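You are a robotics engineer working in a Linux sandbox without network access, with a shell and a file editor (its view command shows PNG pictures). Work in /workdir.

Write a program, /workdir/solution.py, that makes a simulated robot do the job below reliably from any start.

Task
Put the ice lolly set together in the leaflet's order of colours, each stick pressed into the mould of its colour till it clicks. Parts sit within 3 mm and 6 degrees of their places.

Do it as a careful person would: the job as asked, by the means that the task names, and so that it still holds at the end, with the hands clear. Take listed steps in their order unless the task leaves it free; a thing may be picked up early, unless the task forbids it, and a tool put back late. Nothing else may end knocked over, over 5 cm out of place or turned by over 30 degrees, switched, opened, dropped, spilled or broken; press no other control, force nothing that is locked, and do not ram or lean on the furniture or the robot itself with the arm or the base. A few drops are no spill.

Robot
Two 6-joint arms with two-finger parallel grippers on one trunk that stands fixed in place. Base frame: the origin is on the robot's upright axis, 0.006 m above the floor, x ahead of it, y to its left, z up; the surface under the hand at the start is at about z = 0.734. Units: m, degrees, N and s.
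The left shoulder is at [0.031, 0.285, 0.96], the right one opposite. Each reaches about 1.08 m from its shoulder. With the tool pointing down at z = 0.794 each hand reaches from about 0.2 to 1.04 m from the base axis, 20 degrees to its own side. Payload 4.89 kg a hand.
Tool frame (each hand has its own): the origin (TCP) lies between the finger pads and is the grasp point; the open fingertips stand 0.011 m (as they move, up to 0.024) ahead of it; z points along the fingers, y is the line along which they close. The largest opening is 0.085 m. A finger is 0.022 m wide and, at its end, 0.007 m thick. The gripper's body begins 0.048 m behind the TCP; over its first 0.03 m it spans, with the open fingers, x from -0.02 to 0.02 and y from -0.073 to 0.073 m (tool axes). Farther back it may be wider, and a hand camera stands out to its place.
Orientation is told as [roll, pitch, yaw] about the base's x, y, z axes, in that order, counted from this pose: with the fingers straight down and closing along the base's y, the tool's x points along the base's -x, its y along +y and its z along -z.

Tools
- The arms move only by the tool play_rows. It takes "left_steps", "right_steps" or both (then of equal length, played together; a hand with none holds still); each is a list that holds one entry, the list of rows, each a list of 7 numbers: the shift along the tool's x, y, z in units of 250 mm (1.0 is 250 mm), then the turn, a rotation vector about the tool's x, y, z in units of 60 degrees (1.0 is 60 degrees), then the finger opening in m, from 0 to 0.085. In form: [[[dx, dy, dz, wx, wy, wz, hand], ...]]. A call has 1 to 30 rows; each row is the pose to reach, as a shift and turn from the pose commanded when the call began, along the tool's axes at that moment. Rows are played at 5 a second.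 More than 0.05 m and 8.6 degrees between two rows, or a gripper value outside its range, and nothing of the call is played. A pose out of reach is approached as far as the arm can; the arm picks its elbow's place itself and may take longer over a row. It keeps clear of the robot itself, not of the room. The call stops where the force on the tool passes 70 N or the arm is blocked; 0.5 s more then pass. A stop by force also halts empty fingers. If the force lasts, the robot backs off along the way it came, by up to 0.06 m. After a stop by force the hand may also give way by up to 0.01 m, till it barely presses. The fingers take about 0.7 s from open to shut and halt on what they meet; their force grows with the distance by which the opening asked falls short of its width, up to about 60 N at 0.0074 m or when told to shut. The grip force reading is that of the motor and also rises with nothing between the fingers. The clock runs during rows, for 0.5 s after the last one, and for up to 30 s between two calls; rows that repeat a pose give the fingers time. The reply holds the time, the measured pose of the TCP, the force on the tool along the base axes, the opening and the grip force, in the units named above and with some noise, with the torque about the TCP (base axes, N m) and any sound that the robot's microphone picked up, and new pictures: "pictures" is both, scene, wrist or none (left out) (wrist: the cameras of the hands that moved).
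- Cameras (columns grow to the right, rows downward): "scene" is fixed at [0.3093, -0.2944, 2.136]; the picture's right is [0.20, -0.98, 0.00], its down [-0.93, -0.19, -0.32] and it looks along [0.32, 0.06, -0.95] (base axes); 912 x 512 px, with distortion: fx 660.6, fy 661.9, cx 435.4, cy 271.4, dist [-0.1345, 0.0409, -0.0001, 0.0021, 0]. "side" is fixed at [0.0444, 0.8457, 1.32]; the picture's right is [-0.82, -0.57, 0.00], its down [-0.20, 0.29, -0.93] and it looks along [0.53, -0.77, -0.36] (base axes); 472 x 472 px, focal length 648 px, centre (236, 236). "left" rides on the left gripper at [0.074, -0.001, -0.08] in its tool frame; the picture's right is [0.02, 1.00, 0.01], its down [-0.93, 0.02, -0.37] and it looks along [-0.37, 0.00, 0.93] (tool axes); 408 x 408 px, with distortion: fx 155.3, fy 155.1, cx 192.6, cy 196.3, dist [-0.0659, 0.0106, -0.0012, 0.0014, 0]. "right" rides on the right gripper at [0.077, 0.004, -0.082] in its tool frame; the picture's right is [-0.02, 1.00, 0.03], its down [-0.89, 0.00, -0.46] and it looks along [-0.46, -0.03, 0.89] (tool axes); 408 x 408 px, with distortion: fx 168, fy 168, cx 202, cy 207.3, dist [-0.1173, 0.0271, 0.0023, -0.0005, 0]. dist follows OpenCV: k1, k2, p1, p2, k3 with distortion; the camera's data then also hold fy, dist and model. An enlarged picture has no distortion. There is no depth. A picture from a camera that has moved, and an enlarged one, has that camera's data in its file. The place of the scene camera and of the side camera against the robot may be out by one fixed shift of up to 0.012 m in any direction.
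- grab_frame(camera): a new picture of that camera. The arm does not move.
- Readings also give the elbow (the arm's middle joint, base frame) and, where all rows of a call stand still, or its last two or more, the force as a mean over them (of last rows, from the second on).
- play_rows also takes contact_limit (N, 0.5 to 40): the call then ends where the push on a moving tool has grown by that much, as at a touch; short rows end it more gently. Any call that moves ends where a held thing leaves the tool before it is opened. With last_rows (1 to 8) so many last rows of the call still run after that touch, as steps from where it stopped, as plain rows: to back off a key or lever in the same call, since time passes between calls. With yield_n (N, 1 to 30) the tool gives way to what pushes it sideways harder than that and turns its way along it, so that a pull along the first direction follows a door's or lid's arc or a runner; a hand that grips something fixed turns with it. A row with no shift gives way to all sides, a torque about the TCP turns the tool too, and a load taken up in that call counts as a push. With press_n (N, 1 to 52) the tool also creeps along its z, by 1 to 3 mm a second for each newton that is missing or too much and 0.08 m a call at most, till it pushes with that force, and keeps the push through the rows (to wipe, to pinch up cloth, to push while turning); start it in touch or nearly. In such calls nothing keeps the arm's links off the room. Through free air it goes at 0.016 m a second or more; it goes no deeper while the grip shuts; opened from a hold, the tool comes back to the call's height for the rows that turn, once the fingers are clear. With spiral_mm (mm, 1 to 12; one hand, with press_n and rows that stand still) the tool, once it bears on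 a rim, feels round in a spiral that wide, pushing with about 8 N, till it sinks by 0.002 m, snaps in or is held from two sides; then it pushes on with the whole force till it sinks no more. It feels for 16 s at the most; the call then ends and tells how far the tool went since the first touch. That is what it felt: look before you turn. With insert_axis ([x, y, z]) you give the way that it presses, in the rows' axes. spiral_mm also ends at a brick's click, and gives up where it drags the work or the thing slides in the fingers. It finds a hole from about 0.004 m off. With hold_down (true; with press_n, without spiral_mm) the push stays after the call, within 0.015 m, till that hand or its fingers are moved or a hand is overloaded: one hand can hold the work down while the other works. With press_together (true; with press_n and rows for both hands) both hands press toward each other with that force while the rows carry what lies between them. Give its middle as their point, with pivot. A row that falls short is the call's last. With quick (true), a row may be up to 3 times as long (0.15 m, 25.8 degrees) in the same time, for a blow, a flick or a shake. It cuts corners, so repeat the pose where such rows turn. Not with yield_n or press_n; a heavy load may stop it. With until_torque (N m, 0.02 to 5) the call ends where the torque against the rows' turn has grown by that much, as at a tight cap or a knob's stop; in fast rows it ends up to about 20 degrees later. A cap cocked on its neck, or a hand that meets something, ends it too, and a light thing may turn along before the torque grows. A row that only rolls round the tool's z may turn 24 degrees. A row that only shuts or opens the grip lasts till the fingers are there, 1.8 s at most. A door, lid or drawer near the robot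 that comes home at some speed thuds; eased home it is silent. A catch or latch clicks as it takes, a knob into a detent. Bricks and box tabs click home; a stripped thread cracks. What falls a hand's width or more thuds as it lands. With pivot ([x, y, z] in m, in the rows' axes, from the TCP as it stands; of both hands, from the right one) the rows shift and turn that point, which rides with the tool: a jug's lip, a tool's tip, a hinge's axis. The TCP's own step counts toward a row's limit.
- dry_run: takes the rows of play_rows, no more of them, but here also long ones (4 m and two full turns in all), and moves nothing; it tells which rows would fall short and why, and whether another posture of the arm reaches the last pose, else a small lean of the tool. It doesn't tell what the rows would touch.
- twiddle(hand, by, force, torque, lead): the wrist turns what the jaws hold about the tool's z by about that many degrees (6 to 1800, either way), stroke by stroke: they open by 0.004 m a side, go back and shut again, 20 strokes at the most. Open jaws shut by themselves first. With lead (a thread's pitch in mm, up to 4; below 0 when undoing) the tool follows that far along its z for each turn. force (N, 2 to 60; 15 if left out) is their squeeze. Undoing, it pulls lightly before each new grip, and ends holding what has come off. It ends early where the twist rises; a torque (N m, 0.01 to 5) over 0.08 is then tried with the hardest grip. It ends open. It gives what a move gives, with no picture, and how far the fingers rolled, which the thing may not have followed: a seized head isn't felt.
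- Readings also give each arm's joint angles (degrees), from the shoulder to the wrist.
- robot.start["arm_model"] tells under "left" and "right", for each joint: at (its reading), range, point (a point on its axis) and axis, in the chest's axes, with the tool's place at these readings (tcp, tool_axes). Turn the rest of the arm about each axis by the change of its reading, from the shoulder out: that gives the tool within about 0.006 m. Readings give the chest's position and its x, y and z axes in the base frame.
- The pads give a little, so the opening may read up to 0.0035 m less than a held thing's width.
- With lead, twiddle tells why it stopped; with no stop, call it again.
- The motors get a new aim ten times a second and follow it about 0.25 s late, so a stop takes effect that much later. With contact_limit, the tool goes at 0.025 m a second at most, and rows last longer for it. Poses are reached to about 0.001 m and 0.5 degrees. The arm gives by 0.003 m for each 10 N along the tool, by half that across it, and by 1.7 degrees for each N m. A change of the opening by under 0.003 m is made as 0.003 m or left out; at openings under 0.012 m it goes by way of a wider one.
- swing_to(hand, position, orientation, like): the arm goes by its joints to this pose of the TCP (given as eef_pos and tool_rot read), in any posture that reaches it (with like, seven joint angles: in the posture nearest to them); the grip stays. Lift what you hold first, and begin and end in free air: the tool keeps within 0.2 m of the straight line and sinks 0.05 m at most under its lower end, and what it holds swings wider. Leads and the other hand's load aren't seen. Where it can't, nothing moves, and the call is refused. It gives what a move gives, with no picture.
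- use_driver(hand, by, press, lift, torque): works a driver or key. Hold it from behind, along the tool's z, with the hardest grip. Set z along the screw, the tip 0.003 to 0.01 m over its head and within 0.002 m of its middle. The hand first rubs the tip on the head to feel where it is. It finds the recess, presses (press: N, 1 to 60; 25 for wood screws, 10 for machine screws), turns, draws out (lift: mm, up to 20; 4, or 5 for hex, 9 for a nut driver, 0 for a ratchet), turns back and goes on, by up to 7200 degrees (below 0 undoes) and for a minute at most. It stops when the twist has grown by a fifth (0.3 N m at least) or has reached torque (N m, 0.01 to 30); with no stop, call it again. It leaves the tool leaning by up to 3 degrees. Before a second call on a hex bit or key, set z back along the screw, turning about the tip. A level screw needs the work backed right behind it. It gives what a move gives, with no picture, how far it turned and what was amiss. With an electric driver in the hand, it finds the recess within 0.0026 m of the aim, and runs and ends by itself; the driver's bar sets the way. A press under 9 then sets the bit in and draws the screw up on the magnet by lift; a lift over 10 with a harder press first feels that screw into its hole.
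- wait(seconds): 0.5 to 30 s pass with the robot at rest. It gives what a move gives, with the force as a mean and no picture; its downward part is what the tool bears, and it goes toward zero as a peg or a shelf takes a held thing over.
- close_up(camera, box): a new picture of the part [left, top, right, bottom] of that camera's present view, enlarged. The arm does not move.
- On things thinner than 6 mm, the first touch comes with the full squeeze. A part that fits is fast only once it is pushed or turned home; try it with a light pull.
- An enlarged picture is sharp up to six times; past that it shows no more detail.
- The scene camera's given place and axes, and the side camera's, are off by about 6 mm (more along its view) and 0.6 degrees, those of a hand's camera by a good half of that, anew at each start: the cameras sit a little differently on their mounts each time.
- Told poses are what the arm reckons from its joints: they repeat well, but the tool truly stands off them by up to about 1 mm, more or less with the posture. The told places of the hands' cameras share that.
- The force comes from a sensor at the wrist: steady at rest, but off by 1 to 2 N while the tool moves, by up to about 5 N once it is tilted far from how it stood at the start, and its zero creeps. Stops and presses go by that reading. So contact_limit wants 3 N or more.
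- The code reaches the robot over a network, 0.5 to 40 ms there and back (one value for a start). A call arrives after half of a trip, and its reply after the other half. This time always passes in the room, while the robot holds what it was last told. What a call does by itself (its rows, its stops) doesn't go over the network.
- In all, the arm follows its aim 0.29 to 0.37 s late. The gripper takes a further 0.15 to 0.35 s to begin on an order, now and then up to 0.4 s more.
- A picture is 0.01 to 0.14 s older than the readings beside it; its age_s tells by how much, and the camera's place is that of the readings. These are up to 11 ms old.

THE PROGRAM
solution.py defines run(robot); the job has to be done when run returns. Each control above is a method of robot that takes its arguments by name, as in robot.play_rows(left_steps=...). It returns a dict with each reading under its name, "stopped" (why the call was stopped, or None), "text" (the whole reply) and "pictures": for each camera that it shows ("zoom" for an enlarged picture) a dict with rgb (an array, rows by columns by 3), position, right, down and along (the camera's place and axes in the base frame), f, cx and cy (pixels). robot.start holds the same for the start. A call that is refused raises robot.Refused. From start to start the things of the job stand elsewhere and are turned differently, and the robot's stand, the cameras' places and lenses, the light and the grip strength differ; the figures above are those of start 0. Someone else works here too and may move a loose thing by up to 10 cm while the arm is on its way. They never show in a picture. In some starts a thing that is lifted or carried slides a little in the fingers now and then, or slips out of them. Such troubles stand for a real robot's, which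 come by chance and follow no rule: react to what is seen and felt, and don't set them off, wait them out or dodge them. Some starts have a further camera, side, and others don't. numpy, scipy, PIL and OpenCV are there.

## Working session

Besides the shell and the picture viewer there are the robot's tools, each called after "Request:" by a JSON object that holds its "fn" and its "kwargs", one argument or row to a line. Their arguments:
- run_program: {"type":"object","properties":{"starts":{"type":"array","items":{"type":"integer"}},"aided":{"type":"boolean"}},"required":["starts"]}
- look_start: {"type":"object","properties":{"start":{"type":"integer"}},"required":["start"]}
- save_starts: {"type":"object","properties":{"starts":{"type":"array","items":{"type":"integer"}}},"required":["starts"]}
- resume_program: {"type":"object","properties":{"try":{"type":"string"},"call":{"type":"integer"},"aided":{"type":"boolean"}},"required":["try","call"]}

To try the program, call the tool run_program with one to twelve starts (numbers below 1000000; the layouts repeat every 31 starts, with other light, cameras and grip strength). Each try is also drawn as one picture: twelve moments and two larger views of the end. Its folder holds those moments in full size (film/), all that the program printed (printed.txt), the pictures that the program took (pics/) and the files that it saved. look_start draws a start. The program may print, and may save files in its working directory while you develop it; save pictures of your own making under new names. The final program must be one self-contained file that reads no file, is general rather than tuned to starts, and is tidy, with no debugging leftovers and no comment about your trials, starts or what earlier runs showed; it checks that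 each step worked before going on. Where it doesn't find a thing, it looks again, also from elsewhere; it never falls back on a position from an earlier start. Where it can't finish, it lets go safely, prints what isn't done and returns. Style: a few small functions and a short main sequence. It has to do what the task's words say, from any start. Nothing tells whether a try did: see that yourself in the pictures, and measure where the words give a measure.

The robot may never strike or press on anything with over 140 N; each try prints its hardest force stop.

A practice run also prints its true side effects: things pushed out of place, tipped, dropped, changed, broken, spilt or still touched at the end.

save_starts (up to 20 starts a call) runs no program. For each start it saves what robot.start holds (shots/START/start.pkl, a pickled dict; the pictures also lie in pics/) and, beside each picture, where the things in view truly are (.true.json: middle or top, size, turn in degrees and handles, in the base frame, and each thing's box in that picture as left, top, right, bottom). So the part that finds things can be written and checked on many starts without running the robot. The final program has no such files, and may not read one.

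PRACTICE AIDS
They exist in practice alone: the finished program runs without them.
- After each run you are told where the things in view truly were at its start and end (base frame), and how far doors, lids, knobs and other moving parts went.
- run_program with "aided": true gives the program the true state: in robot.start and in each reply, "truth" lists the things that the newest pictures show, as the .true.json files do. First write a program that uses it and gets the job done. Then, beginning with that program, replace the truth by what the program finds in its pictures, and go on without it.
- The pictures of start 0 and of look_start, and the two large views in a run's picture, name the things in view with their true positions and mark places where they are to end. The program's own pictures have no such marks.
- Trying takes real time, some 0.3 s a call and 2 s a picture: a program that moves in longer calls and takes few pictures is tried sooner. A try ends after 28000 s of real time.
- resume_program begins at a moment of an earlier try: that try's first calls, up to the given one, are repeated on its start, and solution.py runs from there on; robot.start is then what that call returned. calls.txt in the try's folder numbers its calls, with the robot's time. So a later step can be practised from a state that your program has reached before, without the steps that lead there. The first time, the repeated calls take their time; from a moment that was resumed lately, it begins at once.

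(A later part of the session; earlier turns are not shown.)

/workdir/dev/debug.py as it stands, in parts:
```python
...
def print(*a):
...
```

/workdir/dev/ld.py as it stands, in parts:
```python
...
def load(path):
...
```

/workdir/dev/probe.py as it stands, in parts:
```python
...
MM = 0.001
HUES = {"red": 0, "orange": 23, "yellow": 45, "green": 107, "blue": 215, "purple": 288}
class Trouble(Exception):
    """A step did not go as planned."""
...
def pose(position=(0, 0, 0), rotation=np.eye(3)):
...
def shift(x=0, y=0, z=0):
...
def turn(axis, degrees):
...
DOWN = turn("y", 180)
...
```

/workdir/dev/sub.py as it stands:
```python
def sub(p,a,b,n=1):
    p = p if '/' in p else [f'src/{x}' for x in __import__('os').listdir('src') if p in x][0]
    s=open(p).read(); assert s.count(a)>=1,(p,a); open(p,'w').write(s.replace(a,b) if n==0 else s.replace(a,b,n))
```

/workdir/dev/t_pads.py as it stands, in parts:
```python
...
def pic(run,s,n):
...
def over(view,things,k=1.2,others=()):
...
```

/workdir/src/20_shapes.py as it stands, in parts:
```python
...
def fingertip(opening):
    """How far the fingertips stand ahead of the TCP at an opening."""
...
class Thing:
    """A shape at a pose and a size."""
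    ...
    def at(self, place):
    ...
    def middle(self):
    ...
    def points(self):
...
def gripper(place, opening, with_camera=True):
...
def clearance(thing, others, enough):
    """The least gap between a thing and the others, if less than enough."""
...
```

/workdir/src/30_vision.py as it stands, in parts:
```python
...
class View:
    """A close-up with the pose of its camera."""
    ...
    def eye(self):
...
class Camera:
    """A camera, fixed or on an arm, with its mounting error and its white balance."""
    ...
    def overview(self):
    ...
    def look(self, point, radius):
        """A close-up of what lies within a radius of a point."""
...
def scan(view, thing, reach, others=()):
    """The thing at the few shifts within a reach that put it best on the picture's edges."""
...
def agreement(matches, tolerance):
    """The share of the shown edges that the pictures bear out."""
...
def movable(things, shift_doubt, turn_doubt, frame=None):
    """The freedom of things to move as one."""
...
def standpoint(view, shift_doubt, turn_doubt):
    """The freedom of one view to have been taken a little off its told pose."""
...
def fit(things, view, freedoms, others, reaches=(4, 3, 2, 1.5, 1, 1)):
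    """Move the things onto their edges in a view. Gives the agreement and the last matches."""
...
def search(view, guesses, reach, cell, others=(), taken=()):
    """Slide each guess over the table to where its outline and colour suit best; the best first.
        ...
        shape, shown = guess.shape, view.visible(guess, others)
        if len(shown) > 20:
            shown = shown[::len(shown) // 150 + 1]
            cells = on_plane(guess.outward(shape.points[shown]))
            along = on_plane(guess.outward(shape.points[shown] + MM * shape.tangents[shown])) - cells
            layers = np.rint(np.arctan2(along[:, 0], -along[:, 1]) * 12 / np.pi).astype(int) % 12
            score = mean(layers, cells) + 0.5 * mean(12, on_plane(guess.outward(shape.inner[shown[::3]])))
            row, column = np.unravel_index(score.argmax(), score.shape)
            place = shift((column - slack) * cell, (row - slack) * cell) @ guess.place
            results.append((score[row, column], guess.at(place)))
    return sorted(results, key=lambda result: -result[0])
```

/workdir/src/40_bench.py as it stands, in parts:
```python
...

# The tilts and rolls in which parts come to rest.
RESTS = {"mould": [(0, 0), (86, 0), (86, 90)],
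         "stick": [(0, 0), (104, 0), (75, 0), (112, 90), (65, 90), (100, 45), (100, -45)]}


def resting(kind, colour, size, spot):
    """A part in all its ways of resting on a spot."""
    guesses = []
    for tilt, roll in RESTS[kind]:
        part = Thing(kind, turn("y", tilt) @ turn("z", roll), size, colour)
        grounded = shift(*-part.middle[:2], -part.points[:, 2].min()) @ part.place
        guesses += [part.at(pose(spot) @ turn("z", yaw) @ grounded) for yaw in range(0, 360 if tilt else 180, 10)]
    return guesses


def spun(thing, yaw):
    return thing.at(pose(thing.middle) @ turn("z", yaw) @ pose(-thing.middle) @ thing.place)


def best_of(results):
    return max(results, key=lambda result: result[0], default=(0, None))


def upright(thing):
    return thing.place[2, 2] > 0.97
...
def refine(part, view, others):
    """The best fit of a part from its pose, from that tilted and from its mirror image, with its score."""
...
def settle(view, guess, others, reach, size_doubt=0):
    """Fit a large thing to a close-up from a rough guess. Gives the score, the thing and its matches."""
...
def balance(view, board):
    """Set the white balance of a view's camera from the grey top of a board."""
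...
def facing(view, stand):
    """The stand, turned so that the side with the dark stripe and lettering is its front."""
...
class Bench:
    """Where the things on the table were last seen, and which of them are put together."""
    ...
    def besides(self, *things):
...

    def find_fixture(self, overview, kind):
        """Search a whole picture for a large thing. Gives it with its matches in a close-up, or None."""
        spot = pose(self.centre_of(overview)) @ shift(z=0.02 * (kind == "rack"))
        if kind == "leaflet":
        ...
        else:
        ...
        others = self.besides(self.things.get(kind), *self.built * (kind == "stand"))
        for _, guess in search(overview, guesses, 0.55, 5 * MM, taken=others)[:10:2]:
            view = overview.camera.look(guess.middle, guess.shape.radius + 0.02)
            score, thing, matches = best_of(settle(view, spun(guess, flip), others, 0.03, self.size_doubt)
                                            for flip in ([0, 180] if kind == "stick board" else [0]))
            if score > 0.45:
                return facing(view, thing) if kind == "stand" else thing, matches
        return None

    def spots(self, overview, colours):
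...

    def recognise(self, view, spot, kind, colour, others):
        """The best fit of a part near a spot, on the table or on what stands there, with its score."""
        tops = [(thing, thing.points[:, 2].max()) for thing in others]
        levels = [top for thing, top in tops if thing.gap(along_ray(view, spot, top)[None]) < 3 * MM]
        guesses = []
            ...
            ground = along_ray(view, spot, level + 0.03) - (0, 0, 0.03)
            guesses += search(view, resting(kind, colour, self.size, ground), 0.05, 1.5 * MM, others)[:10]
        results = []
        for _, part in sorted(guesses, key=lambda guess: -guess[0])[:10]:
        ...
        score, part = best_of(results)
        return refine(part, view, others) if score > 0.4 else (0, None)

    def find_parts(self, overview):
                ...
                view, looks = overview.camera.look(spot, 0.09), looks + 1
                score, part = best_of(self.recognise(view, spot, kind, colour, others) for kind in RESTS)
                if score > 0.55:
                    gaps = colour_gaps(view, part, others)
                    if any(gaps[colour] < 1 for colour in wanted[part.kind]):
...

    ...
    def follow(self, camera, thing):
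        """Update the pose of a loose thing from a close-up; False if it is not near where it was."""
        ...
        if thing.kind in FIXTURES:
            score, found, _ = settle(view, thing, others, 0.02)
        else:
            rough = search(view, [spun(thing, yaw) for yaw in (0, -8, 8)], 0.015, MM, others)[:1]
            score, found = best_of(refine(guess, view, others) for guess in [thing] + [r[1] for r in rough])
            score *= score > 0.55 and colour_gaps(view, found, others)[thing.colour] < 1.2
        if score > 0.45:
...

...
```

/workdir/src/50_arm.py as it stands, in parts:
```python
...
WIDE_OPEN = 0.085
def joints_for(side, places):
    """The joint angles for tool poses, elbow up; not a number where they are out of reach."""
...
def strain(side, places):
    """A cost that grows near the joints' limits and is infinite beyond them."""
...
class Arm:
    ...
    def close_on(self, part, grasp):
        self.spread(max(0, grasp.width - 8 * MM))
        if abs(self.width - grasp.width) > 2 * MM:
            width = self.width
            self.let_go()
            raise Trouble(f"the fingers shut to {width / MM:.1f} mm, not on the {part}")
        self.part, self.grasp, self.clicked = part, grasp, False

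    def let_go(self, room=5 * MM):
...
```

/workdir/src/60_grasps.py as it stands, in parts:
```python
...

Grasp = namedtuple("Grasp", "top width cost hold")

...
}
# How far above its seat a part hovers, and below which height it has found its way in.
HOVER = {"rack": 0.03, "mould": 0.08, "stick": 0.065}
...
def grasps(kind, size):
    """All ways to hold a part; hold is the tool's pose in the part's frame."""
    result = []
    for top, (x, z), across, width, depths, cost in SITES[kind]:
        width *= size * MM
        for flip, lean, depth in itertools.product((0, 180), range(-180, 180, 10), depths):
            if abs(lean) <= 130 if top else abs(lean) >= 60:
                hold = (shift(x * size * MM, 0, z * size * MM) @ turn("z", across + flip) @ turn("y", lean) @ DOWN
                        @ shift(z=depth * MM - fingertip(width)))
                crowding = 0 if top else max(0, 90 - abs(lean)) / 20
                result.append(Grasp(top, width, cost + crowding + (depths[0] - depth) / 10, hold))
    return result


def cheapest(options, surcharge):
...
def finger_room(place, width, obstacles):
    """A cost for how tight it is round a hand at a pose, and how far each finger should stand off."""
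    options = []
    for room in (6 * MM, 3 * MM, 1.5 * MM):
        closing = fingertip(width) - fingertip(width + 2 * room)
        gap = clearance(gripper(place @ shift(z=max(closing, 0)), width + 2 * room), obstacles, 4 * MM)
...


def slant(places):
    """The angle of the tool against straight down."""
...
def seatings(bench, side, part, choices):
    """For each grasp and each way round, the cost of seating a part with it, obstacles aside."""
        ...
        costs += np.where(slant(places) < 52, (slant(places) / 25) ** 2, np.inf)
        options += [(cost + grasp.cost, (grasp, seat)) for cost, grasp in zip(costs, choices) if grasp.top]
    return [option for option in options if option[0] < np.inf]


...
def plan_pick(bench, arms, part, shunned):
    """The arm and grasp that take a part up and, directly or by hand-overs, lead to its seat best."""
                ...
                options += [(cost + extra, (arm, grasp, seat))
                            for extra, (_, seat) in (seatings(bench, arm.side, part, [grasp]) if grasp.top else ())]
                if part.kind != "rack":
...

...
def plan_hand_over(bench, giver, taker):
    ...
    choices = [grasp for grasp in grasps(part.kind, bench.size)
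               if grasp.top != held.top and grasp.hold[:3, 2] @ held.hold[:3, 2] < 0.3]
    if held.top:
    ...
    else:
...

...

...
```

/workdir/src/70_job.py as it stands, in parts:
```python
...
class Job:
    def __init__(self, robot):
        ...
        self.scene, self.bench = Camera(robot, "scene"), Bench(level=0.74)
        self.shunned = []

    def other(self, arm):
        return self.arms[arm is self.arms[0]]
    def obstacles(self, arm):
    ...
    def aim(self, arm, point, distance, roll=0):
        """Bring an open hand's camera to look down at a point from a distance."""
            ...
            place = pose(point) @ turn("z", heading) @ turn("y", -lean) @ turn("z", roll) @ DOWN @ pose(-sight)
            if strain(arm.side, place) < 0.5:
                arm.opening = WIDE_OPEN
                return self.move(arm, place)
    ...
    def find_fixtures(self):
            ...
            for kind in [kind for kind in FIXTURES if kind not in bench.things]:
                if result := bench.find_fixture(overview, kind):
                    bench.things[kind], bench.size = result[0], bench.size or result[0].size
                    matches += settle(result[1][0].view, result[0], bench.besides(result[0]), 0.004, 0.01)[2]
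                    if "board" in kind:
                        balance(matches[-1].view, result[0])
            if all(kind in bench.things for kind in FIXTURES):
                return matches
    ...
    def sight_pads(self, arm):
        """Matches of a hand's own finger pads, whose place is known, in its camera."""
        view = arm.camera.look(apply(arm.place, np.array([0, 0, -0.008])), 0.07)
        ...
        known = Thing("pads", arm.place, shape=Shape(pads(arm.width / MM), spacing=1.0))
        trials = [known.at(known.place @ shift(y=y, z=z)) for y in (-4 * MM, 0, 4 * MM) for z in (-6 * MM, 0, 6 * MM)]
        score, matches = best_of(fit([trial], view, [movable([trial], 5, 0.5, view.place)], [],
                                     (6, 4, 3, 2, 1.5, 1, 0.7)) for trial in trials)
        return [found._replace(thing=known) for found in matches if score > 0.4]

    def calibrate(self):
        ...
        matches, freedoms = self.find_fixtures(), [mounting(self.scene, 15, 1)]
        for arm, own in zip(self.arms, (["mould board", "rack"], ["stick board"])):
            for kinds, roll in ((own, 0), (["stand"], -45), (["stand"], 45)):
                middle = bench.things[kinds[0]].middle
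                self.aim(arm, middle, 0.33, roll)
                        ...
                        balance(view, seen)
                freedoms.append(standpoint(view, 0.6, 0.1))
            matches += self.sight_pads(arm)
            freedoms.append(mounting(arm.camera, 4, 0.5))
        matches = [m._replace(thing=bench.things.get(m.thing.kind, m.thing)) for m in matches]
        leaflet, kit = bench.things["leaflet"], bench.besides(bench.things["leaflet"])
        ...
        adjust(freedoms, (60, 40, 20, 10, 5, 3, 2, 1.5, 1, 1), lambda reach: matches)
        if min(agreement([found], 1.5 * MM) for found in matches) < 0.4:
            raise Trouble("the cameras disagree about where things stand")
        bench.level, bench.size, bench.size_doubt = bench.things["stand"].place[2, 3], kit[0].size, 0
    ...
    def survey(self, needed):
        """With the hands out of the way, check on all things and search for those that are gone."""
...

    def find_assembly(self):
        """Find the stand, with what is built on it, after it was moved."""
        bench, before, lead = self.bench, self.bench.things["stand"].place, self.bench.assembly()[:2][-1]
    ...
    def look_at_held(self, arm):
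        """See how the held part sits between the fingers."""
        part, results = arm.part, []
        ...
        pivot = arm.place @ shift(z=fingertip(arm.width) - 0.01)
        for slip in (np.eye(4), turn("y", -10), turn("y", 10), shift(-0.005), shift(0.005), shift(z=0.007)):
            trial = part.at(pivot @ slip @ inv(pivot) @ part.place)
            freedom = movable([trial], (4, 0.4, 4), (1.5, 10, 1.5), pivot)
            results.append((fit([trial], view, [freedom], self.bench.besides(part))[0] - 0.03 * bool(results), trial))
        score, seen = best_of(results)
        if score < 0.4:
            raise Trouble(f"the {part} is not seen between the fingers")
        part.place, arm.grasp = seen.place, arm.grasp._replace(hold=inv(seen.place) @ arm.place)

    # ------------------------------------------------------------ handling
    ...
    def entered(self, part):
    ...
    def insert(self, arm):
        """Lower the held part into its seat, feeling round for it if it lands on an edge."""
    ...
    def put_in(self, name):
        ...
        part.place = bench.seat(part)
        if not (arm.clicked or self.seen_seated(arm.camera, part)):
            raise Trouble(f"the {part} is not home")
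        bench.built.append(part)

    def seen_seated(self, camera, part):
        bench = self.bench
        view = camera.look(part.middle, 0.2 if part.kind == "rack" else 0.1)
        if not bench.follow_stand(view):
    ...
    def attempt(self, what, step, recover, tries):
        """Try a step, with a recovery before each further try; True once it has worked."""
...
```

```bash
cd /workdir && cat dev/t_pads.py; dev/tr 018; grep -h " cal " runs/018_start*/log.txt | cut -c1-420
```

```text
import sys; sys.path.insert(0,'/workdir/dev')
from ld import *
import json,re,subprocess
def pic(run,s,n):
    f=subprocess.check_output(['/workdir/dev/zp',run,str(s),str(n)]).decode().strip()
    c=json.load(open(f[:-3]+'json')); c['rgb']=cv2.imread(f)[...,::-1].copy(); return c
def over(view,things,k=1.2,others=()):
    im=cv2.resize(np.uint8(view.raw**.6*255),None,fx=k,fy=k,interpolation=cv2.INTER_CUBIC)
    for t,col in zip(things,[(255,0,255),(0,255,0),(0,255,255)]):
        for p in (view.project(t.outward(t.shape.points[view.visible(t,others)]))+.5)*k-.5: cv2.circle(im,(int(p[0]*16),int(p[1]*16)),7,col,-1,cv2.LINE_AA,4)
    return im[...,::-1]
if __name__=='__main__':
  ims=[]
  for s in (5,1,2,3,4,6,7,12):
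    d=pickle.load(open(sorted(glob.glob(f'runs/018_start{s}/bench*'))[0],'rb'))
    n=[int(re.search(r'#(\d+)',l)[1]) for l in open(f'runs/018_start{s}/log.txt') if '] cal [' in l][-1]
    cl=[int(l.split()[0]) for l in open(f'runs/018_start{s}/calls.txt') if 'close_up' in l and int(l.split()[0])<=n]
    for side,k in (('left',cl[-5]),('right',cl[-1])):
        cam=types.SimpleNamespace(error=np.eye(4)); view=View(cam,pic('018',s,k)); err,_,mount=d['cams'][side]
        known=Thing('pads',view.told@inv(mount),shape=Shape(pads(85.2),spacing=1.0))
        import time; t0=time.time(); trials=scan(view,known,0.012)
        res=[(fit([t],view,[movable([t],5,.5,view.place)],[],(1.5,1,1,.7,.7))[0],t) for t in trials]
        sc,t=best_of(res); cal=known.at(view.told@inv(err)@inv(mount))
        print(s,side,round(time.time()-t0,1),np.array(sorted(r[0] for r in res)[::-1][:5]),(t.middle-known.middle)@known.place[:3,:3]*1000,'cal',(cal.middle-known.middle)@known.place[:3,:3]*1000)
        if s in(5,12): ims.append(over(view,[t],2.2)[250:700])
  cv2.imwrite('v/a.jpg',np.vstack([np.hstack(ims[:2]),np.hstack(ims[2:])]))
== 018_start1
  red stick: the red stick is not seen between the fingers #275
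  purple stick: no hand can get at the purple stick #318 #326 #332 #338 #344 #350
== 018_start12
  green stick: the green stick is not seen between the fingers #300
  green stick: the green stick is not where it was #315 #327 #339 #351 #363
== 018_start2
  rack: the rack is not home #62
  purple stick: no hand can get at the purple stick #285 #293 #299 #305 #311 #317
== 018_start3
== 018_start4
  yellow stick: the yellow stick slipped out of the fingers #178
== 018_start5
  calibration: the mould board is not to be seen #90
  yellow mould: the yellow mould is not where it was #173
  yellow mould: no hand can get at the yellow mould #222 #403
  yellow mould: the yellow mould is not where it was #486
  yellow mould: no hand can get at the yellow mould #566 #659
  purple stick: no hand can get at the purple stick #759 #773 #785 #797 #809 #821
  blue stick: the right arm finds no clear way #846
  red stick: the red stick is not seen between the fingers #931 #969 #993
== 018_start6
  rack: the rack is not home #80 #110 #138 #166 #194 #222
== 018_start7
  calibration: the cameras disagree about where things stand #24
[36 #26] cal [('s', 'rack', 0.88), ('s', 'mould b', 0.69), ('s', 'leaflet', 0.75), ('s', 'stand', 0.86), ('s', 'stick b', 0.72), ('l', 'mould b', 0.57), ('l', 'rack', 0.91), ('l', 'stand', 0.54), ('l', 'stand', 0.73), ('l', 'pads', 0.79), ('r', 'stick b', 0.65), ('r', 'stand', 0.5), ('r', 'stand', 0.4), ('r', 'pads', 0.55)]
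[34 #24] cal [('s', 'rack', 0.87), ('s', 'mould b', 0.74), ('s', 'leaflet', 0.68), ('s', 'stand', 0.9), ('s', 'stick b', 0.73), ('l', 'mould b', 0.47), ('l', 'rack', 0.89), ('l', 'stand', 0.64), ('l', 'stand', 0.81), ('l', 'pads', 0.78), ('r', 'stick b', 0.64), ('r', 'stand', 0.67), ('r', 'stand', 0.76), ('r', 'pads', 0.45)]
[36 #26] cal [('s', 'rack', 0.96), ('s', 'mould b', 0.76), ('s', 'leaflet', 0.72), ('s', 'stand', 0.82), ('s', 'stick b', 0.76), ('l', 'mould b', 0.52), ('l', 'rack', 0.95), ('l', 'stand', 0.76), ('l', 'stand', 0.63), ('l', 'pads', 0.78), ('r', 'stick b', 0.61), ('r', 'stand', 0.72), ('r', 'stand', 0.81), ('r', 'pads', 0.86)]
[36 #24] cal [('s', 'rack', 0.87), ('s', 'mould b', 0.82), ('s', 'leaflet', 0.72), ('s', 'stand', 0.91), ('s', 'stick b', 0.79), ('l', 'mould b', 0.65), ('l', 'rack', 0.88), ('l', 'stand', 0.85), ('l', 'stand', 0.63), ('l', 'pads', 0.85), ('r', 'stick b', 0.74), ('r', 'stand', 0.87), ('r', 'stand', 0.82), ('r', 'pads', 0.86)]
[36 #24] cal [('s', 'rack', 0.89), ('s', 'mould b', 0.78), ('s', 'leaflet', 0.7), ('s', 'stand', 0.92), ('s', 'stick b', 0.73), ('l', 'mould b', 0.59), ('l', 'rack', 0.85), ('l', 'stand', 0.84), ('l', 'stand', 0.74), ('l', 'pads', 0.85), ('r', 'stick b', 0.62), ('r', 'stand', 0.63), ('r', 'stand', 0.81), ('r', 'pads', 0.84)]
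[74 #114] cal [('s', 'rack', 0.73), ('s', 'mould b', 0.73), ('s', 'leaflet', 0.71), ('s', 'stand', 0.81), ('s', 'stick b', 0.72), ('l', 'mould b', 0.48), ('l', 'rack', 0.66), ('l', 'stand', 0.47), ('l', 'stand', 0.7), ('r', 'stick b', 0.52), ('r', 'stand', 0.69), ('r', 'stand', 0.79), ('r', 'pads', 0.6)]
[38 #25] cal [('s', 'rack', 0.87), ('s', 'mould b', 0.73), ('s', 'leaflet', 0.62), ('s', 'stand', 0.86), ('s', 'stick b', 0.68), ('l', 'mould b', 0.55), ('l', 'rack', 0.86), ('l', 'stand', 0.74), ('l', 'stand', 0.85), ('l', 'pads', 0.85), ('r', 'stick b', 0.54), ('r', 'stand', 0.67), ('r', 'stand', 0.72), ('r', 'pads', 0.78)]
[36 #24] cal [('s', 'rack', 0.97), ('s', 'mould b', 0.76), ('s', 'leaflet', 0.7), ('s', 'stand', 0.87), ('s', 'stick b', 0.73), ('l', 'mould b', 0.33), ('l', 'rack', 0.87), ('l', 'stand', 0.68), ('l', 'stand', 0.74), ('l', 'pads', 0.88), ('r', 'stick b', 0.52), ('r', 'stand', 0.56), ('r', 'stand', 0.86), ('r', 'pads', 0.83)]
[72 #49] cal [('s', 'rack', 0.97), ('s', 'mould b', 0.76), ('s', 'leaflet', 0.71), ('s', 'stand', 0.84), ('s', 'stick b', 0.74), ('l', 'mould b', 0.58), ('l', 'rack', 0.85), ('l', 'stand', 0.78), ('l', 'stand', 0.75), ('l', 'pads', 0.87), ('r', 'stick b', 0.51), ('r', 'stand', 0.69), ('r', 'stand', 0.82), ('r', 'pads', 0.85)]
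```

```bash
cd /workdir && cat > /tmp/e1.py <<'EOF'
import sys; sys.path.insert(0,'dev')
from sub import sub
# ---- pads
sub('70_','''        """Matches of a hand's own finger pads, whose place is known, in its camera."""''','''        """The score and matches of a hand's own finger pads, whose place is known, in its camera."""''')
sub('70_','''        trials = [known.at(known.place @ shift(y=y, z=z)) for y in (-4 * MM, 0, 4 * MM) for z in (-6 * MM, 0, 6 * MM)]
        score, matches = best_of(fit([trial], view, [movable([trial], 5, 0.5, view.place)], [],
                                     (6, 4, 3, 2, 1.5, 1, 0.7)) for trial in trials)
        return [found._replace(thing=known) for found in matches if score > 0.4]
''','''        score, matches = best_of(fit([trial], view, [movable([trial], 5, 0.5, view.place)], [], (1.5, 1, 1, 0.7, 0.7))
                                 for trial in scan(view, known, 0.013))
        return score, [found._replace(thing=known) for found in matches or ()]
''')
sub('70_','''        for arm, own in zip(self.arms, (["mould board", "rack"], ["stick board"])):
''','''        for arm, own in zip(self.arms, (["mould board", "rack"], ["stick board"])):
            sightings = []
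''')
sub('70_','''                freedoms.append(standpoint(view, 0.6, 0.1))
            matches += self.sight_pads(arm)
''','''                freedoms.append(standpoint(view, 0.6, 0.1))
                sightings.append(self.sight_pads(arm))
            matches += best_of(sightings)[1]
''')
sub('70_','''        if min(agreement([found], 1.5 * MM) for found in matches) < 0.4:
''','''        if any(agreement([found], 1.5 * MM) < (0.25 if "board" in found.thing.kind else 0.42) for found in matches):
''')
# ---- search: slide measured at the guess's own height
sub('30_','''            place = shift((column - slack) * cell, (row - slack) * cell) @ guess.place
''','''            step = cell * (guess.middle[2] - eye[2]) / (plane[2, 3] - eye[2])
            place = shift((column - slack) * step, (row - slack) * step) @ guess.place
''')
# ---- find_fixture
sub('40_','''        for _, guess in search(overview, guesses, 0.55, 5 * MM, taken=others)[:10:2]:
            view = overview.camera.look(guess.middle, guess.shape.radius + 0.02)
            score, thing, matches = best_of(settle(view, spun(guess, flip), others, 0.03, self.size_doubt)
                                            for flip in ([0, 180] if kind == "stick board" else [0]))
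            if score > 0.45:
                return facing(view, thing) if kind == "stand" else thing, matches
        return None
''','''        results = [(0, None, None)]
        for _, guess in search(overview, guesses, 0.55, 5 * MM, taken=others)[:10:2]:
            if best_of(results)[0] < (0.75 if kind == "rack" else 0.6):
                view = overview.camera.look(guess.middle, guess.shape.radius + 0.03)
                results += [(*settle(view, spun(guess, flip), others, 0.046, self.size_doubt)[:2], view)
                            for flip in ([0, 180] if kind == "stick board" else [0])]
        score, thing, view = best_of(results)
        return score > 0.45 and (facing(view, thing) if kind == "stand" else thing, view)
''')
sub('40_','''Gives it with its matches in a close-up, or None."""''','''Gives it with a close-up of it, if it is found."""''')
sub('70_','''                if result := bench.find_fixture(overview, kind):
                    bench.things[kind], bench.size = result[0], bench.size or result[0].size
                    matches += settle(result[1][0].view, result[0], bench.besides(result[0]), 0.004, 0.01)[2]
                    if "board" in kind:
                        balance(matches[-1].view, result[0])
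''','''                if found := bench.find_fixture(overview, kind):
                    thing, view = found
                    bench.things[kind], bench.size = thing, bench.size or thing.size
                    matches += settle(view, thing, bench.besides(thing), 0.004, 0.01)[2]
                    if "board" in kind:
                        balance(view, thing)
''')
EOF
python3 /tmp/e1.py && dev/lg 018 5 0 30; cat dev/zp; head -12 runs/018_start5/calls.txt | cut -c1-200; cat dev/t_survey.py | head -40; cat dev/off.py
```

```text
[6 #4] fixture rack True 0.45 d1
[6 #9] fixture mould board False 0.22 None
[6 #10] fixture leaflet True 0.62 d2
[6 #15] fixture stand False 0.31 None
[6 #20] fixture stick board False 0.45 None
[14 #27] fixture mould board False 0.11 None
#!/usr/bin/env python3
# zp RUN START CALL : path of the close-up of that call
import sys,glob
d,n=f'/workdir/runs/{sys.argv[1]}_start{sys.argv[2]}',int(sys.argv[3])
k=sum(1 for l in open(d+'/calls.txt') if 'close_up' in l and int(l.split()[0])<=n)
print(sorted(glob.glob(d+'/pics/*_zoom.png'),key=lambda p:int(p.split('/')[-1].split('_')[0]))[k-1])
1 2.8 s play_rows
2 5.5 s play_rows
3 5.5 s close_up
4 6.3 s close_up
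5 6.7 s close_up
6 6.8 s close_up
7 7.0 s close_up
8 7.1 s close_up
9 7.2 s close_up
10 7.5 s close_up
11 7.9 s close_up
12 8.1 s close_up
exec(open('dev/off.py').read())
import io,contextlib
ims=[]
for s in STARTS[int(sys.argv[1])::2]:
    with contextlib.redirect_stdout(io.StringIO()) as f:
        D,cams,stand,rack,_,_,_=truecal(s,True)
        cam=cams['scene']; B=Bench(stand.place[2,3]); ov=cam.overview(); V={}
        for kind in FIXTURES:
            t,m=B.find_fixture(cam,ov,kind)
            if t: B.things[kind]=t; B.size=stand.size; V[kind]=m[0].view
            if kind=='mould board' and t: balance(m[0].view,t,BOARD_TOP)
    print(s,end=' ')
    cam.hues=read_order(cam,B.things['leaflet']); (round(yaw(facing(V['stand'],B.things['stand']).place)-yaw(stand.place)))
    t0=time.time(); n=cam.robot.n
    with contextlib.redirect_stdout(io.StringIO()) as f:
        B.find_parts(ov)
    out=[]
    for c,k in PARTS:
        p=B.things.get(f'{c} {k}')
        if not p: out.append(f'MISSING {c} {k}'); print([l for l in f.getvalue().split('\n') if c in l]); continue
        t=min((t for t in D['truth'] if t['name']=='lolly '+k),key=lambda t:norm(t['centre']-p.middle)); q=true_thing(t,B.size)
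        e=norm(t['centre']-p.middle)*1000; a=abs(np.degrees(np.arccos(p.place[2,2]))-t['tilt'])
        out.append('%.2f/%.0f/%.0f'%(p.seen[1],e,a)+'(%+.0f)'%hue_gap(p.hue[0],cam.hues[c]))
        if e>5 or a>5 or p.seen[1]<.7: ims.append(draw(p.seen[0],[p],B.besides(p),crop=330,text=f'{s} {p} '+out[-1]+f" t{t['tilt']}"))
    print('  ',*out,'looks',cam.robot.n-n,'%.0fs'%(time.time()-t0))
ims and save('p'+sys.argv[1],ims,6)
import glob,pickle,sys,time,os
for f in sorted(glob.glob('/workdir/src/*.py')): exec(compile(open(f).read(),f,'exec'))
sys.path.insert(0,'/workdir/dev')
from tile import tile
np.set_printoptions(precision=2,suppress=True,linewidth=170)
STARTS=[0,9,11,17,19,21,28,29]
def data(s): return pickle.load(open(f'/workdir/runs/011_start{s}/data.pkl','rb'))
def draw(view,things,others=(),k=1,crop=None,text=''):
    im=np.uint8(np.clip(view.raw,0,1)*255); im=cv2.resize(im,None,fx=k,fy=k,interpolation=cv2.INTER_CUBIC if k>=1 else cv2.INTER_AREA)
    for t in things:
        sh=view.visible(t,[o for o in [*things,*others] if o is not t])
        for p in (view.project(t.outward(t.shape.points[sh]))+.5)*k-.5:
            cv2.circle(im,(int(p[0]*16),int(p[1]*16)),10,(255,0,255) if t.colour not in('purple','red') else (0,255,255),-1,cv2.LINE_AA,4)
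    if crop:
        c=np.int32(view.project(things[0].middle)*k); im=cv2.getRectSubPix(im,(crop,crop),(float(c[0]),float(c[1])))
    cv2.putText(im,text,(3,14),0,0.5,(0,0,0),3); cv2.putText(im,text,(3,14),0,0.5,(255,255,255),1)
    return im
def save(name,ims,cols): cv2.imwrite(f'/workdir/v/{name}.jpg',tile(ims,cols)[...,::-1],[1,90])
def yaw(T): return np.degrees(np.arctan2(T[1,0],T[0,0]))
def true_thing(t,size,colour=None):
    kind=t['name'].replace('lolly ',''); th=Thing(kind,np.eye(4),size,colour)
    if t['tilt']>20: R=turn('z',t['yaw'])@turn('y',t['tilt'])
    else: R=turn('z',t['yaw'])
    th.place=pose(t['centre'])@R@pose(-size*th.shape.middle); return th
def truecal(s,use_pads=True,verbose=False):
    D=data(s); cams={n:Camera(Fake(D['frame'],[v['pic'] for v in D['views'] if v['cam']=='scene']),'scene') for n in('scene','left','right')}
    st=[t for t in D['truth'] if t['name']=='lolly stand'][0]; size=st['size'][0]/.29
    stand=true_thing(st,size,'grey'); rack=true_thing([t for t in D['truth'] if t['name']=='lolly rack'][0],size,'grey')
    M=[];fr=[];V=[];P=[]
    for d in D['views']:
        if d['tag'] not in('lolly stand','lolly rack','cal'): continue
        fing=[]
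        if d['cam']!='scene':
            fing=[Thing('pads',d['T'],shape=Shape(pads(85.2),spacing=1.5))]
            pv=View(cams[d['cam']],d['pic']); p=fing[0].at(fing[0].place)
            sc,m=fit([p],[pv],[movable([p],5,.5,pv.place)],reaches=(8,8,6,4,3,2,1.5,1,.7)); P.append((pv,fing[0]))
            if verbose: print('pads',round(sc,2),twist_of(inv(fing[0].place)@p.place)[:3]*1000)
            if use_pads: M+=[x._replace(thing=fing[0]) for x in m]
        v=View(cams[d['cam']],d['pic'],fing); V.append(v)
        if fing: fr.append(standpoint(v,.6,.1))
        for th in (stand,rack):
            if len(v.visible(th))<110: continue
            t=search(v,[th.at(th.place@turn('z',a)) for a in (-1,0,1)],.04,.002)[0][1]
            sc,m=fit([t],[v],[movable([t],(10,10,30),2)],reaches=(5,4,3,2,1.5,1,1))
            if verbose: print(d['cam'],th,round(sc,2))
            M+=[x._replace(thing=th) for x in m]
    T0=stand.place.copy(); R0=rack.place.copy()
    fr+=[mounting(cams['scene'],15,1),mounting(cams['left'],4,.5),mounting(cams['right'],4,.5),movable([stand],(30,30,0),(0,0,5)),movable([rack],(30,30,3),2),movable([stand,rack],(0,0,20),0),resizable([stand,rack],.03)]
    adjust(fr,(40,20,10,5,3,2,1.5,1,1),lambda r:M)
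    print(s,'agree %.2f'%agreement(M,.0007),'size %.4f %.4f'%(size,stand.size),'stand',(stand.place-T0)[:3,3]*1000,'rack',(rack.place-R0)[:3,3]*1000,*[twist_of(c.error)*[1e3,1e3,1e3,57,57,57] for c in list(cams.values())[1:]])
    return D,cams,stand,rack,V,P,M
def tune(build,P,cost,steps=(1,.5,.25),fixed=()):
    best=cost(build(**P)); print('start',best)
    for st in steps:
        for rep in range(2):
            for k in P:
                if k in fixed: continue
                for sg in (1,-1):
                    moved=False
                    while True:
                        Q=dict(P); Q[k]=round(P[k]+sg*st,3)
                        try: c=cost(build(**Q))
                        except Exception as e: break
                        if c>best+1e-4: best,P,moved=c,Q,True
                        else: break
                    if moved: break
        print(st,round(best,4),P,flush=True)
    return P
class Fake:
    """scene close-ups emulated from recorded pictures"""
    def __init__(s,frame,pics): s.frame=frame; s.pics=pics; s.start={'pictures':{'scene':frame}}; s.n=0
    def close_up(s,camera,box):
        import cam as C
        F=s.frame; s.n+=1; h,w=F['rgb'].shape[:2]
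        K=np.array([[F['f'],0,F['cx']],[0,F.get('fy',F['f']),F['cy']],[0,0,1]])
        c=cv2.undistortPoints(np.array([[[(box[0]+box[2])/2,(box[1]+box[3])/2]]]),K,np.array(F.get('dist') if F.get('dist') is not None else [0.]*5))[0,0]
        f=F['f']*h/(box[3]-box[1]); out=dict(position=F['position'],right=F['right'],down=F['down'],along=F['along'],f=f,cx=w/2-c[0]*f,cy=h/2-c[1]*f)
        u,v=np.meshgrid(np.arange(w),np.arange(h)); X=apply(told_pose(F),np.dstack([(u-out['cx'])/f,(v-out['cy'])/f,u*0+1.]))
        im=np.float32(sample(F['rgb'],C.project(F,X))); ref=im.copy()
        for p in sorted(s.pics,key=lambda p:(min(p['f'],3000),-norm(C.project(p,X[h//2,w//2])-(w/2,h/2)))):
            if norm(C.project(p,X[h//2,w//2])-(w/2,h/2))>w*(1+p['f']/f)/2 or f<1.3*F['f']: continue
            uv=C.project(p,X); m=(uv>2).all(2)&(uv<np.array(p['rgb'].shape[1::-1])-3).all(2)
            if m.sum()<500: continue
            q=np.float32(sample(cv2.GaussianBlur(p['rgb'],(0,0),max(.1,.4*(p['f']/f-1))),uv)); im[m]=q[m]*ref[m].mean(0)/q[m].mean(0)
        out['rgb']=np.uint8(np.clip(im,0,255)); return {'pictures':{'zoom':out}}
def survey(s):
    D=data(s); cam=Camera(Fake(D['frame'],[v['pic'] for v in D['views'] if v['cam']=='scene']),'scene')
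    B=Bench(.734); ov=cam.overview(); print('start',s); V={}
    for kind in FIXTURES:
        t,m=B.find_fixture(cam,ov,kind)
        if t: B.things[kind]=t; B.size=B.size or t.size; V[kind]=m[0].view
        if kind=='mould board' and t: balance(m[0].view,t,BOARD_TOP)
    return D,cam,ov,B,V
```

```bash
cd /workdir && cat > dev/t_fix.py <<'EOF'
from t_pads import *
import time
for s in (5,1,2,3,4,6,7,12):
    b0,_=load(sorted(glob.glob(f'runs/018_start{s}/bench*'))[0])
    cl=[int(l.split()[0]) for l in open(f'runs/018_start{s}/calls.txt') if 'close_up' in l]
    cam=Camera.__new__(Camera); cam.error,cam.gains,cam.hues,cam.arm=np.eye(4),np.ones(3),dict(HUES),None
    ov=View(cam,pic('018',s,cl[0])); cu=View(cam,pic('018',s,cl[1])); n=[]
    cam.look=lambda p,r:(n.append(p),cu)[1]
    b=Bench(.74); t0=time.time(); r=b.find_fixture(ov,'rack')
    print(s,len(n),round(time.time()-t0,1),r and ((r[0].middle-b0.things['rack'].middle)*1000,round(r[0].size,3),round(b0.size,3),round(settle(cu,r[0],[],.004)[0],2)),[(p-b0.things['rack'].middle)*1000 for p in n])
    if s==5: cv2.imwrite('v/a.jpg',np.vstack([over(cu,[r[0]],1),over(ov,[r[0]],1)]))
EOF
OMP_NUM_THREADS=1 python3 dev/t_fix.py
```

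```text
5 3 0.7 (array([-14.26,   1.35,  -5.06]), np.float64(1.053), np.float64(1.044), np.float64(0.87)) [array([-36.  ,   7.37,  -6.07]), array([-36.  ,   7.33,  -5.95]), array([-15.95,   2.18,  -5.59])]
1 1 0.6 (array([5.53, 5.1 , 2.94]), np.float64(1.069), np.float64(1.047), np.float64(0.83)) [array([6.73, 9.46, 2.71])]
2 1 0.6 (array([1.21, 2.98, 2.41]), np.float64(0.968), np.float64(0.962), np.float64(0.95)) [array([5.15, 6.51, 2.42])]
3 1 0.6 (array([ 8.64, -8.31, -5.59]), np.float64(0.935), np.float64(0.926), np.float64(0.83)) [array([ 7.75, -4.74, -6.19])]
4 1 0.6 (array([10.17,  0.43,  7.83]), np.float64(1.018), np.float64(1.022), np.float64(0.85)) [array([14.06,  0.32,  8.05])]
6 1 0.7 (array([15.76,  6.96, -9.04]), np.float64(1.055), np.float64(1.039), np.float64(0.84)) [array([15.92,  6.61, -8.97])]
7 1 0.6 (array([9.25, 6.04, 8.4 ]), np.float64(1.085), np.float64(1.044), np.float64(0.77)) [array([12.5 ,  7.6 ,  7.82])]
12 1 0.7 (array([ 2.54, -0.64,  6.87]), np.float64(0.999), np.float64(0.999), np.float64(0.83)) [array([3.63, 1.62, 6.88])]
```

```bash
cd /workdir && for k in "] +stand" "] follow (left|right)" "] +held" "taker sees" "SEATED"; do echo "$k"; for s in 1 2 3 4 5 7 12; do grep -E "$k" runs/018_start$s/log.txt | sed -E 's/^\[[^]]*\]//' | grep -oE "(True|False|held|sees|mould|stick|rack) 0(\.[0-9]+)? " | awk '{printf "%s ", substr($2,2)}' | cut -c1-200; echo; done; done
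```

```text
] +stand
.79 .55 .61 .74 .78 .77 .86 .73 .79 .72 .82 .78 .84 .64 .74 .73 .67 .64 .63 .58 .58 .61 .62 .63 .64 .63 

.76 .55 .35 .6 .53 .71 .72 .84 .84 .81 .8 .76 .87 .83 .79 .81 .8 .72 .69 .67 .66 .62 .71 .71 .71 .71 .71 

.79 .5 .54 .81 .8 .79 .84 .9 .83 .83 .83 .87 .81 .76 .76 .78 .78 .67 .66 .78 .69 

.85 .87 .67 .73 .77 .81 .83 .81 .87 .83 .76 .87 .81 .73 .75 .84 .73 .75 .71 .68 .67 .6 

.71 .89 .57 .72 .81 .77 .79 .8 .8 .8 .71 .82 .69 .75 .48 .71 .51 .78 .75 .75 .76 .76 .76 .76 .77 .68 .7 .71 .72 .6 .67 

.75 .88 .88 .53 .81 .87 .86 .85 .92 .86 .82 .87 .86 .82 .77 .81 .78 .73 .75 .71 .7 .76 

.78 .66 .57 .7 .74 .73 .81 .84 .76 .81 .78 .77 .76 .72 .7 .65 .67 .62 .65 .65 .65 .65 .65 .63 .67 

] follow (left|right)
.85 .8 .7 .79 .85 .77 .79 .71 .78 .88 .89 .84 .7 

.92 .81 .78 .83 .88 .79 .9 .81 .8 .9 .84 .91 .9 

.83 .79 .8 .89 .82 .8 .89 .89 .92 .81 .93 .84 .91 

.95 .74 .86 .76 .8 .76 .83 .82 .82 .88 .88 .89 .87 .84 

.95 .84 .31 .05 .84 .79 .81 .81 .9 .84 .87 .88 .72 .87 .86 .89 .85 .84 

.96 .83 .87 .86 .87 .77 .85 .84 .88 .83 .87 .91 .84 

.88 .83 .79 .82 .9 .81 .82 .84 .89 .91 .83 .31 .37 .31 .44 .4 .93 .9 

] +held
.78 .78 .72 .72 .75 .75 .74 .56 .75 .43 .75 .49 .78 .5 .51 .76 

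.79 .75 .78 .73 .69 .82 .76 .59 .75 .77 .81 .68 .71 .78 

.65 .69 .79 .75 .75 .68 .75 .68 .82 .82 .83 .75 .67 .71 .77 .8 .85 

.79 .78 .78 .87 .68 .79 .76 .75 .82 .75 .77 .54 .81 .81 .7 .53 .65 .8 

.84 .77 .79 .41 .6 .49 .56 .71 .49 .89 .86 .4 .45 .85 .89 .83 .4 .41 

.78 .77 .78 .82 .77 .79 .72 .73 .82 .83 .82 .82 .84 .76 .79 .89 .88 

.79 .72 .73 .7 .76 .77 .67 .86 .74 .76 .72 .72 .87 .7 .8 .6 .63 .83 .85 

taker sees
.79 .76 .79 .75 

.78 .76 

.88 .71 .8 .87 

.77 .78 .82 .81 .82 

.61 .75 .66 .86 .83 .81 .8 

.88 .85 .84 

.77 .9 .73 .59 .67 .85 .76 

SEATED
.73 .85 .79 .79 .85 .79 .82 

.35 .82 .75 .88 .82 .82 .85 .78 

.65 .81 .83 .79 .83 .78 .83 

.78 .81 .8 .84 .79 .8 .81 

.85 .82 .79 .8 .71 .79 

.86 .75 .83 .86 .77 .81 .83 

.69 .76 .69 .78 .79 .78 .83 
```

```bash
cd /workdir && cat > /tmp/e2.py <<'EOF'
import sys; sys.path.insert(0,'dev')
from sub import sub
sub('40_','''# The tilts and rolls in which parts come to rest.
''','''# The tilts and rolls in which parts come to rest on a flat top, and those of parts that lean on something.
''')
sub('40_','''(100, 45), (100, -45)]}
''','''(100, 45), (100, -45)]}
ODD_RESTS = [(180, 0), *itertools.product((22, 45, 68, 90, 112, 135), (0, 45, 90, -45))]
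''')
sub('40_','''def resting(kind, colour, size, spot):
    """A part in all its ways of resting on a spot."""
    guesses = []
    for tilt, roll in RESTS[kind]:
        part = Thing(kind, turn("y", tilt) @ turn("z", roll), size, colour)
        grounded = shift(*-part.middle[:2], -part.points[:, 2].min()) @ part.place
        guesses += [part.at(pose(spot) @ turn("z", yaw) @ grounded) for yaw in range(0, 360 if tilt else 180, 10)]
    return guesses


def spun(thing, yaw):
    return thing.at(pose(thing.middle) @ turn("z", yaw) @ pose(-thing.middle) @ thing.place)
''','''def spun(thing, yaw):
    return thing.at(pose(thing.middle) @ turn("z", yaw) @ pose(-thing.middle) @ thing.place)


def resting(thing, attitude, spot):
    """A thing in an attitude, set down on a spot."""
    thing = thing.at(attitude)
    return thing.at(pose(spot - np.r_[thing.middle[:2], thing.points[:, 2].min()]) @ attitude)
''')
sub('40_','''    def find_fixture(self, overview, kind):
''','''    def locate(self, view, guess, others, reach):
        """Fit a large thing to a close-up from a rough guess, with its score. The rack may lie aslant."""
        results = [settle(view, guess, others, reach, self.size_doubt)]
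        if guess.kind == "rack" and results[0][0] < 0.7 and not self.size_doubt:
            heading = np.degrees(np.arctan2(guess.place[1, 0], guess.place[0, 0]))
            guesses = [resting(guess, turn("z", heading + yaw) @ turn("y", pitch) @ turn("x", roll),
                               (*guess.middle[:2], self.level + height))
                       for yaw in (-4, 0, 4) for pitch in range(-20, 21, 4) for roll in range(-60, 61, 15)
                       for height in (0, 0.015, 0.045, 0.085)]
            results += [settle(view, rough, others, 0.004) for _, rough in search(view, guesses, reach, 2 * MM, others)[:8]]
        return best_of(results)[:2]

    def find_fixture(self, overview, kind):
''')
sub('40_','''                results += [(*settle(view, spun(guess, flip), others, 0.046, self.size_doubt)[:2], view)
''','''                results += [(*self.locate(view, spun(guess, flip), others, 0.046), view)
''')
sub('40_','''    def recognise(self, view, spot, kind, colour, others):
        """The best fit of a part near a spot, on the table or on what stands there, with its score."""
''','''    def recognise(self, view, spot, sought, rests, others):
        """The best fit of a part near a spot, on the table or on what stands there, with its score."""
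''')
sub('40_','''            guesses += search(view, resting(kind, colour, self.size, ground), 0.05, 1.5 * MM, others)[:10]
''','''            laid = [resting(sought, turn("y", tilt) @ turn("z", roll), ground) for tilt, roll in rests]
            turned = [spun(part, yaw) for part in laid for yaw in range(0, 180 if upright(part) else 360, 10)]
            guesses += search(view, turned, 0.05, 1.5 * MM, others)[:10]
''')
sub('40_','''        return refine(part, view, others) if score > 0.4 else (0, None)
''','''        return refine(part, view, others) if score > 0.35 else (0, None)
''')
sub('40_','''                score, part = best_of(self.recognise(view, spot, kind, colour, others) for kind in RESTS)
                if score > 0.55:
''','''                sought = [Thing(kind, np.eye(4), self.size, colour) for kind in RESTS if wanted[kind]]
                results = [self.recognise(view, spot, part, RESTS[part.kind], others) for part in sought]
                if 0 < best_of(results)[0] < 0.65:
                    results += [self.recognise(view, spot, part, ODD_RESTS, others) for part in sought]
                score, part = best_of(results)
                if score > 0.55:
''')
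sub('40_','''            score, found, _ = settle(view, thing, others, 0.02)
''','''            score, found = self.locate(view, thing, others, 0.03)
''')
sub('40_','''            score, found = best_of(refine(guess, view, others) for guess in [thing] + [r[1] for r in rough])
''','''            results = [refine(guess, view, others) for guess in [thing] + [r[1] for r in rough]]
            if camera.arm and best_of(results)[0] < 0.68:
                results.append(self.recognise(view, thing.middle, thing, RESTS[thing.kind] + ODD_RESTS, others))
            score, found = best_of(results)
''')
# ---- skewed grasps
sub('60_','Grasp = namedtuple("Grasp", "top width cost hold")','Grasp = namedtuple("Grasp", "top skew width cost hold")')
sub('60_','''    """All ways to hold a part; hold is the tool's pose in the part's frame."""
''','''    """All ways to hold a part; hold is the tool's pose in the part's frame.

    A skewed grasp takes a part over its corners, which helps at the end of the arm's reach.
    """
''')
sub('60_','''            if abs(lean) <= 130 if top else abs(lean) >= 60:
                hold = (shift(x * size * MM, 0, z * size * MM) @ turn("z", across + flip) @ turn("y", lean) @ DOWN
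                        @ shift(z=depth * MM - fingertip(width)))
                crowding = 0 if top else max(0, 90 - abs(lean)) / 20
                result.append(Grasp(top, width, cost + crowding + (depths[0] - depth) / 10, hold))
    return result
''','''            if abs(lean) <= 130 if top else abs(lean) >= 60:
                extra = (depths[0] - depth) / 10 + (0 if top else max(0, 90 - abs(lean)) / 20)
                for skew in SKEWS if kind != "rack" and 50 <= abs(lean) <= 130 else [0]:
                    hold = (shift(x * size * MM, 0, z * size * MM) @ turn("z", across + flip + skew) @ turn("y", lean)
                            @ DOWN @ shift(z=depth * MM - fingertip(width)))
                    result.append(Grasp(top, skew, width, cost + extra + 3 * bool(skew) + abs(skew) / 10, hold))
    return result
''')
sub('60_','''# How far above its seat''','''SKEWS = (0, 12, -12, 24, -24, 36, -36)
# How far above its seat''')
sub('60_','''    options = []
    for seat in (bench.seat(part), bench.seat(part) @ turn("z", 180)):
''','''    options, choices = [], [grasp for grasp in choices if grasp.top and not grasp.skew]
    for seat in (bench.seat(part), bench.seat(part) @ turn("z", 180)) if choices else ():
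''')
sub('60_','''zip(costs, choices) if grasp.top]''','''zip(costs, choices)]''')
sub('60_','''                            for extra, (_, seat) in (seatings(bench, arm.side, part, [grasp]) if grasp.top else ())]''','''                            for extra, (_, seat) in seatings(bench, arm.side, part, [grasp])]''')
sub('60_','''               if grasp.top != held.top and grasp.hold''','''               if grasp.top != held.top and not grasp.skew and grasp.hold''')
sub('50_','''        if abs(self.width - grasp.width) > 2 * MM:
''','''        if self.width < MM or abs(self.width - grasp.width) > (7 if grasp.skew else 2) * MM:
''')
sub('50_','''        self.part, self.grasp, self.clicked = part, grasp, False
''','''        self.part, self.grasp, self.clicked = part, grasp._replace(width=self.width), False
''')
sub('70_','''        for slip in (np.eye(4), turn("y", -10), turn("y", 10), shift(-0.005), shift(0.005), shift(z=0.007)):
            trial = part.at(pivot @ slip @ inv(pivot) @ part.place)
            freedom = movable([trial], (4, 0.4, 4), (1.5, 10, 1.5), pivot)
            results.append((fit([trial], view, [freedom], self.bench.besides(part))[0] - 0.03 * bool(results), trial))
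        score, seen = best_of(results)
        if score < 0.4:
            raise Trouble(f"the {part} is not seen between the fingers")
        part.place, arm.grasp = seen.place, arm.grasp._replace(hold=inv(seen.place) @ arm.place)
''','''        slips = (np.eye(4), turn("y", -10), turn("y", 10), shift(-0.005), shift(0.005), shift(z=0.007))
        for slip, roll in itertools.product(slips, {0, arm.grasp.skew}):
            trial = part.at(pivot @ slip @ inv(pivot) @ part.place @ turn("z", roll))
            freedoms = [movable([trial], (4, 0.4, 4), (1.5, 10, 1.5), pivot),
                        movable([trial], 0, (0, 0, arm.grasp.skew / 3), trial.place)]
            results.append((fit([trial], view, freedoms, self.bench.besides(part))[0] - 0.03 * bool(results), trial))
        score, seen = best_of(results)
        if score > 0.4:
            part.place, arm.grasp = seen.place, arm.grasp._replace(hold=inv(seen.place) @ arm.place)
''')
sub('70_','''        """See how the held part sits between the fingers."""''','''        """See how the held part sits between the fingers, unless they hide it."""''')
sub('70_','''        if not (arm.clicked or self.seen_seated(arm.camera, part)):
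            raise Trouble(f"the {part} is not home")
        bench.built.append(part)
''','''        bench.built.append(part)
        if not (arm.clicked or self.seen_seated(arm.camera, part)):
            bench.built.remove(part)
            raise Trouble(f"the {part} is not home")
''')
sub('70_','''        self.shunned = []
        return self.attempt(name, step, lambda: self.survey(name), 6)
''','''        self.shunned = []
        return self.attempt(name, step, lambda: self.find_again(name), 6)
''')
sub('70_','''    def find_assembly(self):
''','''    def find_again(self, name):
        """Search for a part anew, unless it is in its seat, and see from close by how it lies."""
        bench = self.bench
        if name in bench.things and not self.entered(bench.things[name]):
            del bench.things[name]
        self.survey(name)
        part = bench.things[name]
        arm = self.arms[int(part.middle[1] < 0)]
        self.aim(arm, part.middle, 0.25)
        bench.follow(arm.camera, part)

    def find_assembly(self):
''')
sub('70_','''            if strain(arm.side, place) < 0.5:
''','''            if strain(arm.side, place) < 0.5 and clearance(gripper(place, WIDE_OPEN), self.obstacles(arm), 0.02) > 0.015:
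''')
EOF
python3 /tmp/e2.py && cat > /tmp/t.py <<'EOF'
import sys; sys.path.insert(0,'/workdir/dev')
from ld import *
import time
for s in (1,5,2):
    b,arms=load(sorted(glob.glob(f'runs/018_start{s}/bench*'))[-1]); p=b.things['purple stick']
    t0=time.time(); n=len(grasps('stick',b.size)); print(n,time.time()-t0); t0=time.time()
    try:
        a,g=plan_pick(b,arms,p,[]); pl=p.place@g.hold
        print(s,p.middle,p.place[:3,2],a.side,g[:4],'lean',slant(g.hold),'slant',slant(pl),joints_for(a.side,pl),finger_room(pl,g.width,b.obstacles()),time.time()-t0)
    except Trouble as e: print(s,e,time.time()-t0)
EOF
OMP_NUM_THREADS=1 python3 /tmp/t.py
```

```text
4524 0.18729948997497559
1 [ 1.03 -0.16  0.76] [ 0.08  0.97 -0.24] right (False, -36, np.float64(0.010466111788311437), 7.0) lean 119.99999999999999 slant 26.582227689008068 [  2.4   74.47  32.   128.89  75.33 -88.91] (1.5625, 0.0015) 0.5326316356658936
4524 0.1952524185180664
5 [ 0.97 -0.17  0.77] [-0.16  0.96 -0.24] right (False, -12, np.float64(0.010444149960856713), 4.2) lean 110.0 slant 12.210210682151398 [  4.16  72.77  28.84 111.49  82.79 -98.26] (np.float64(0.0), 0.006) 0.04498934745788574
4524 0.1892855167388916
2 no hand can get at the purple stick 0.05810356140136719
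```

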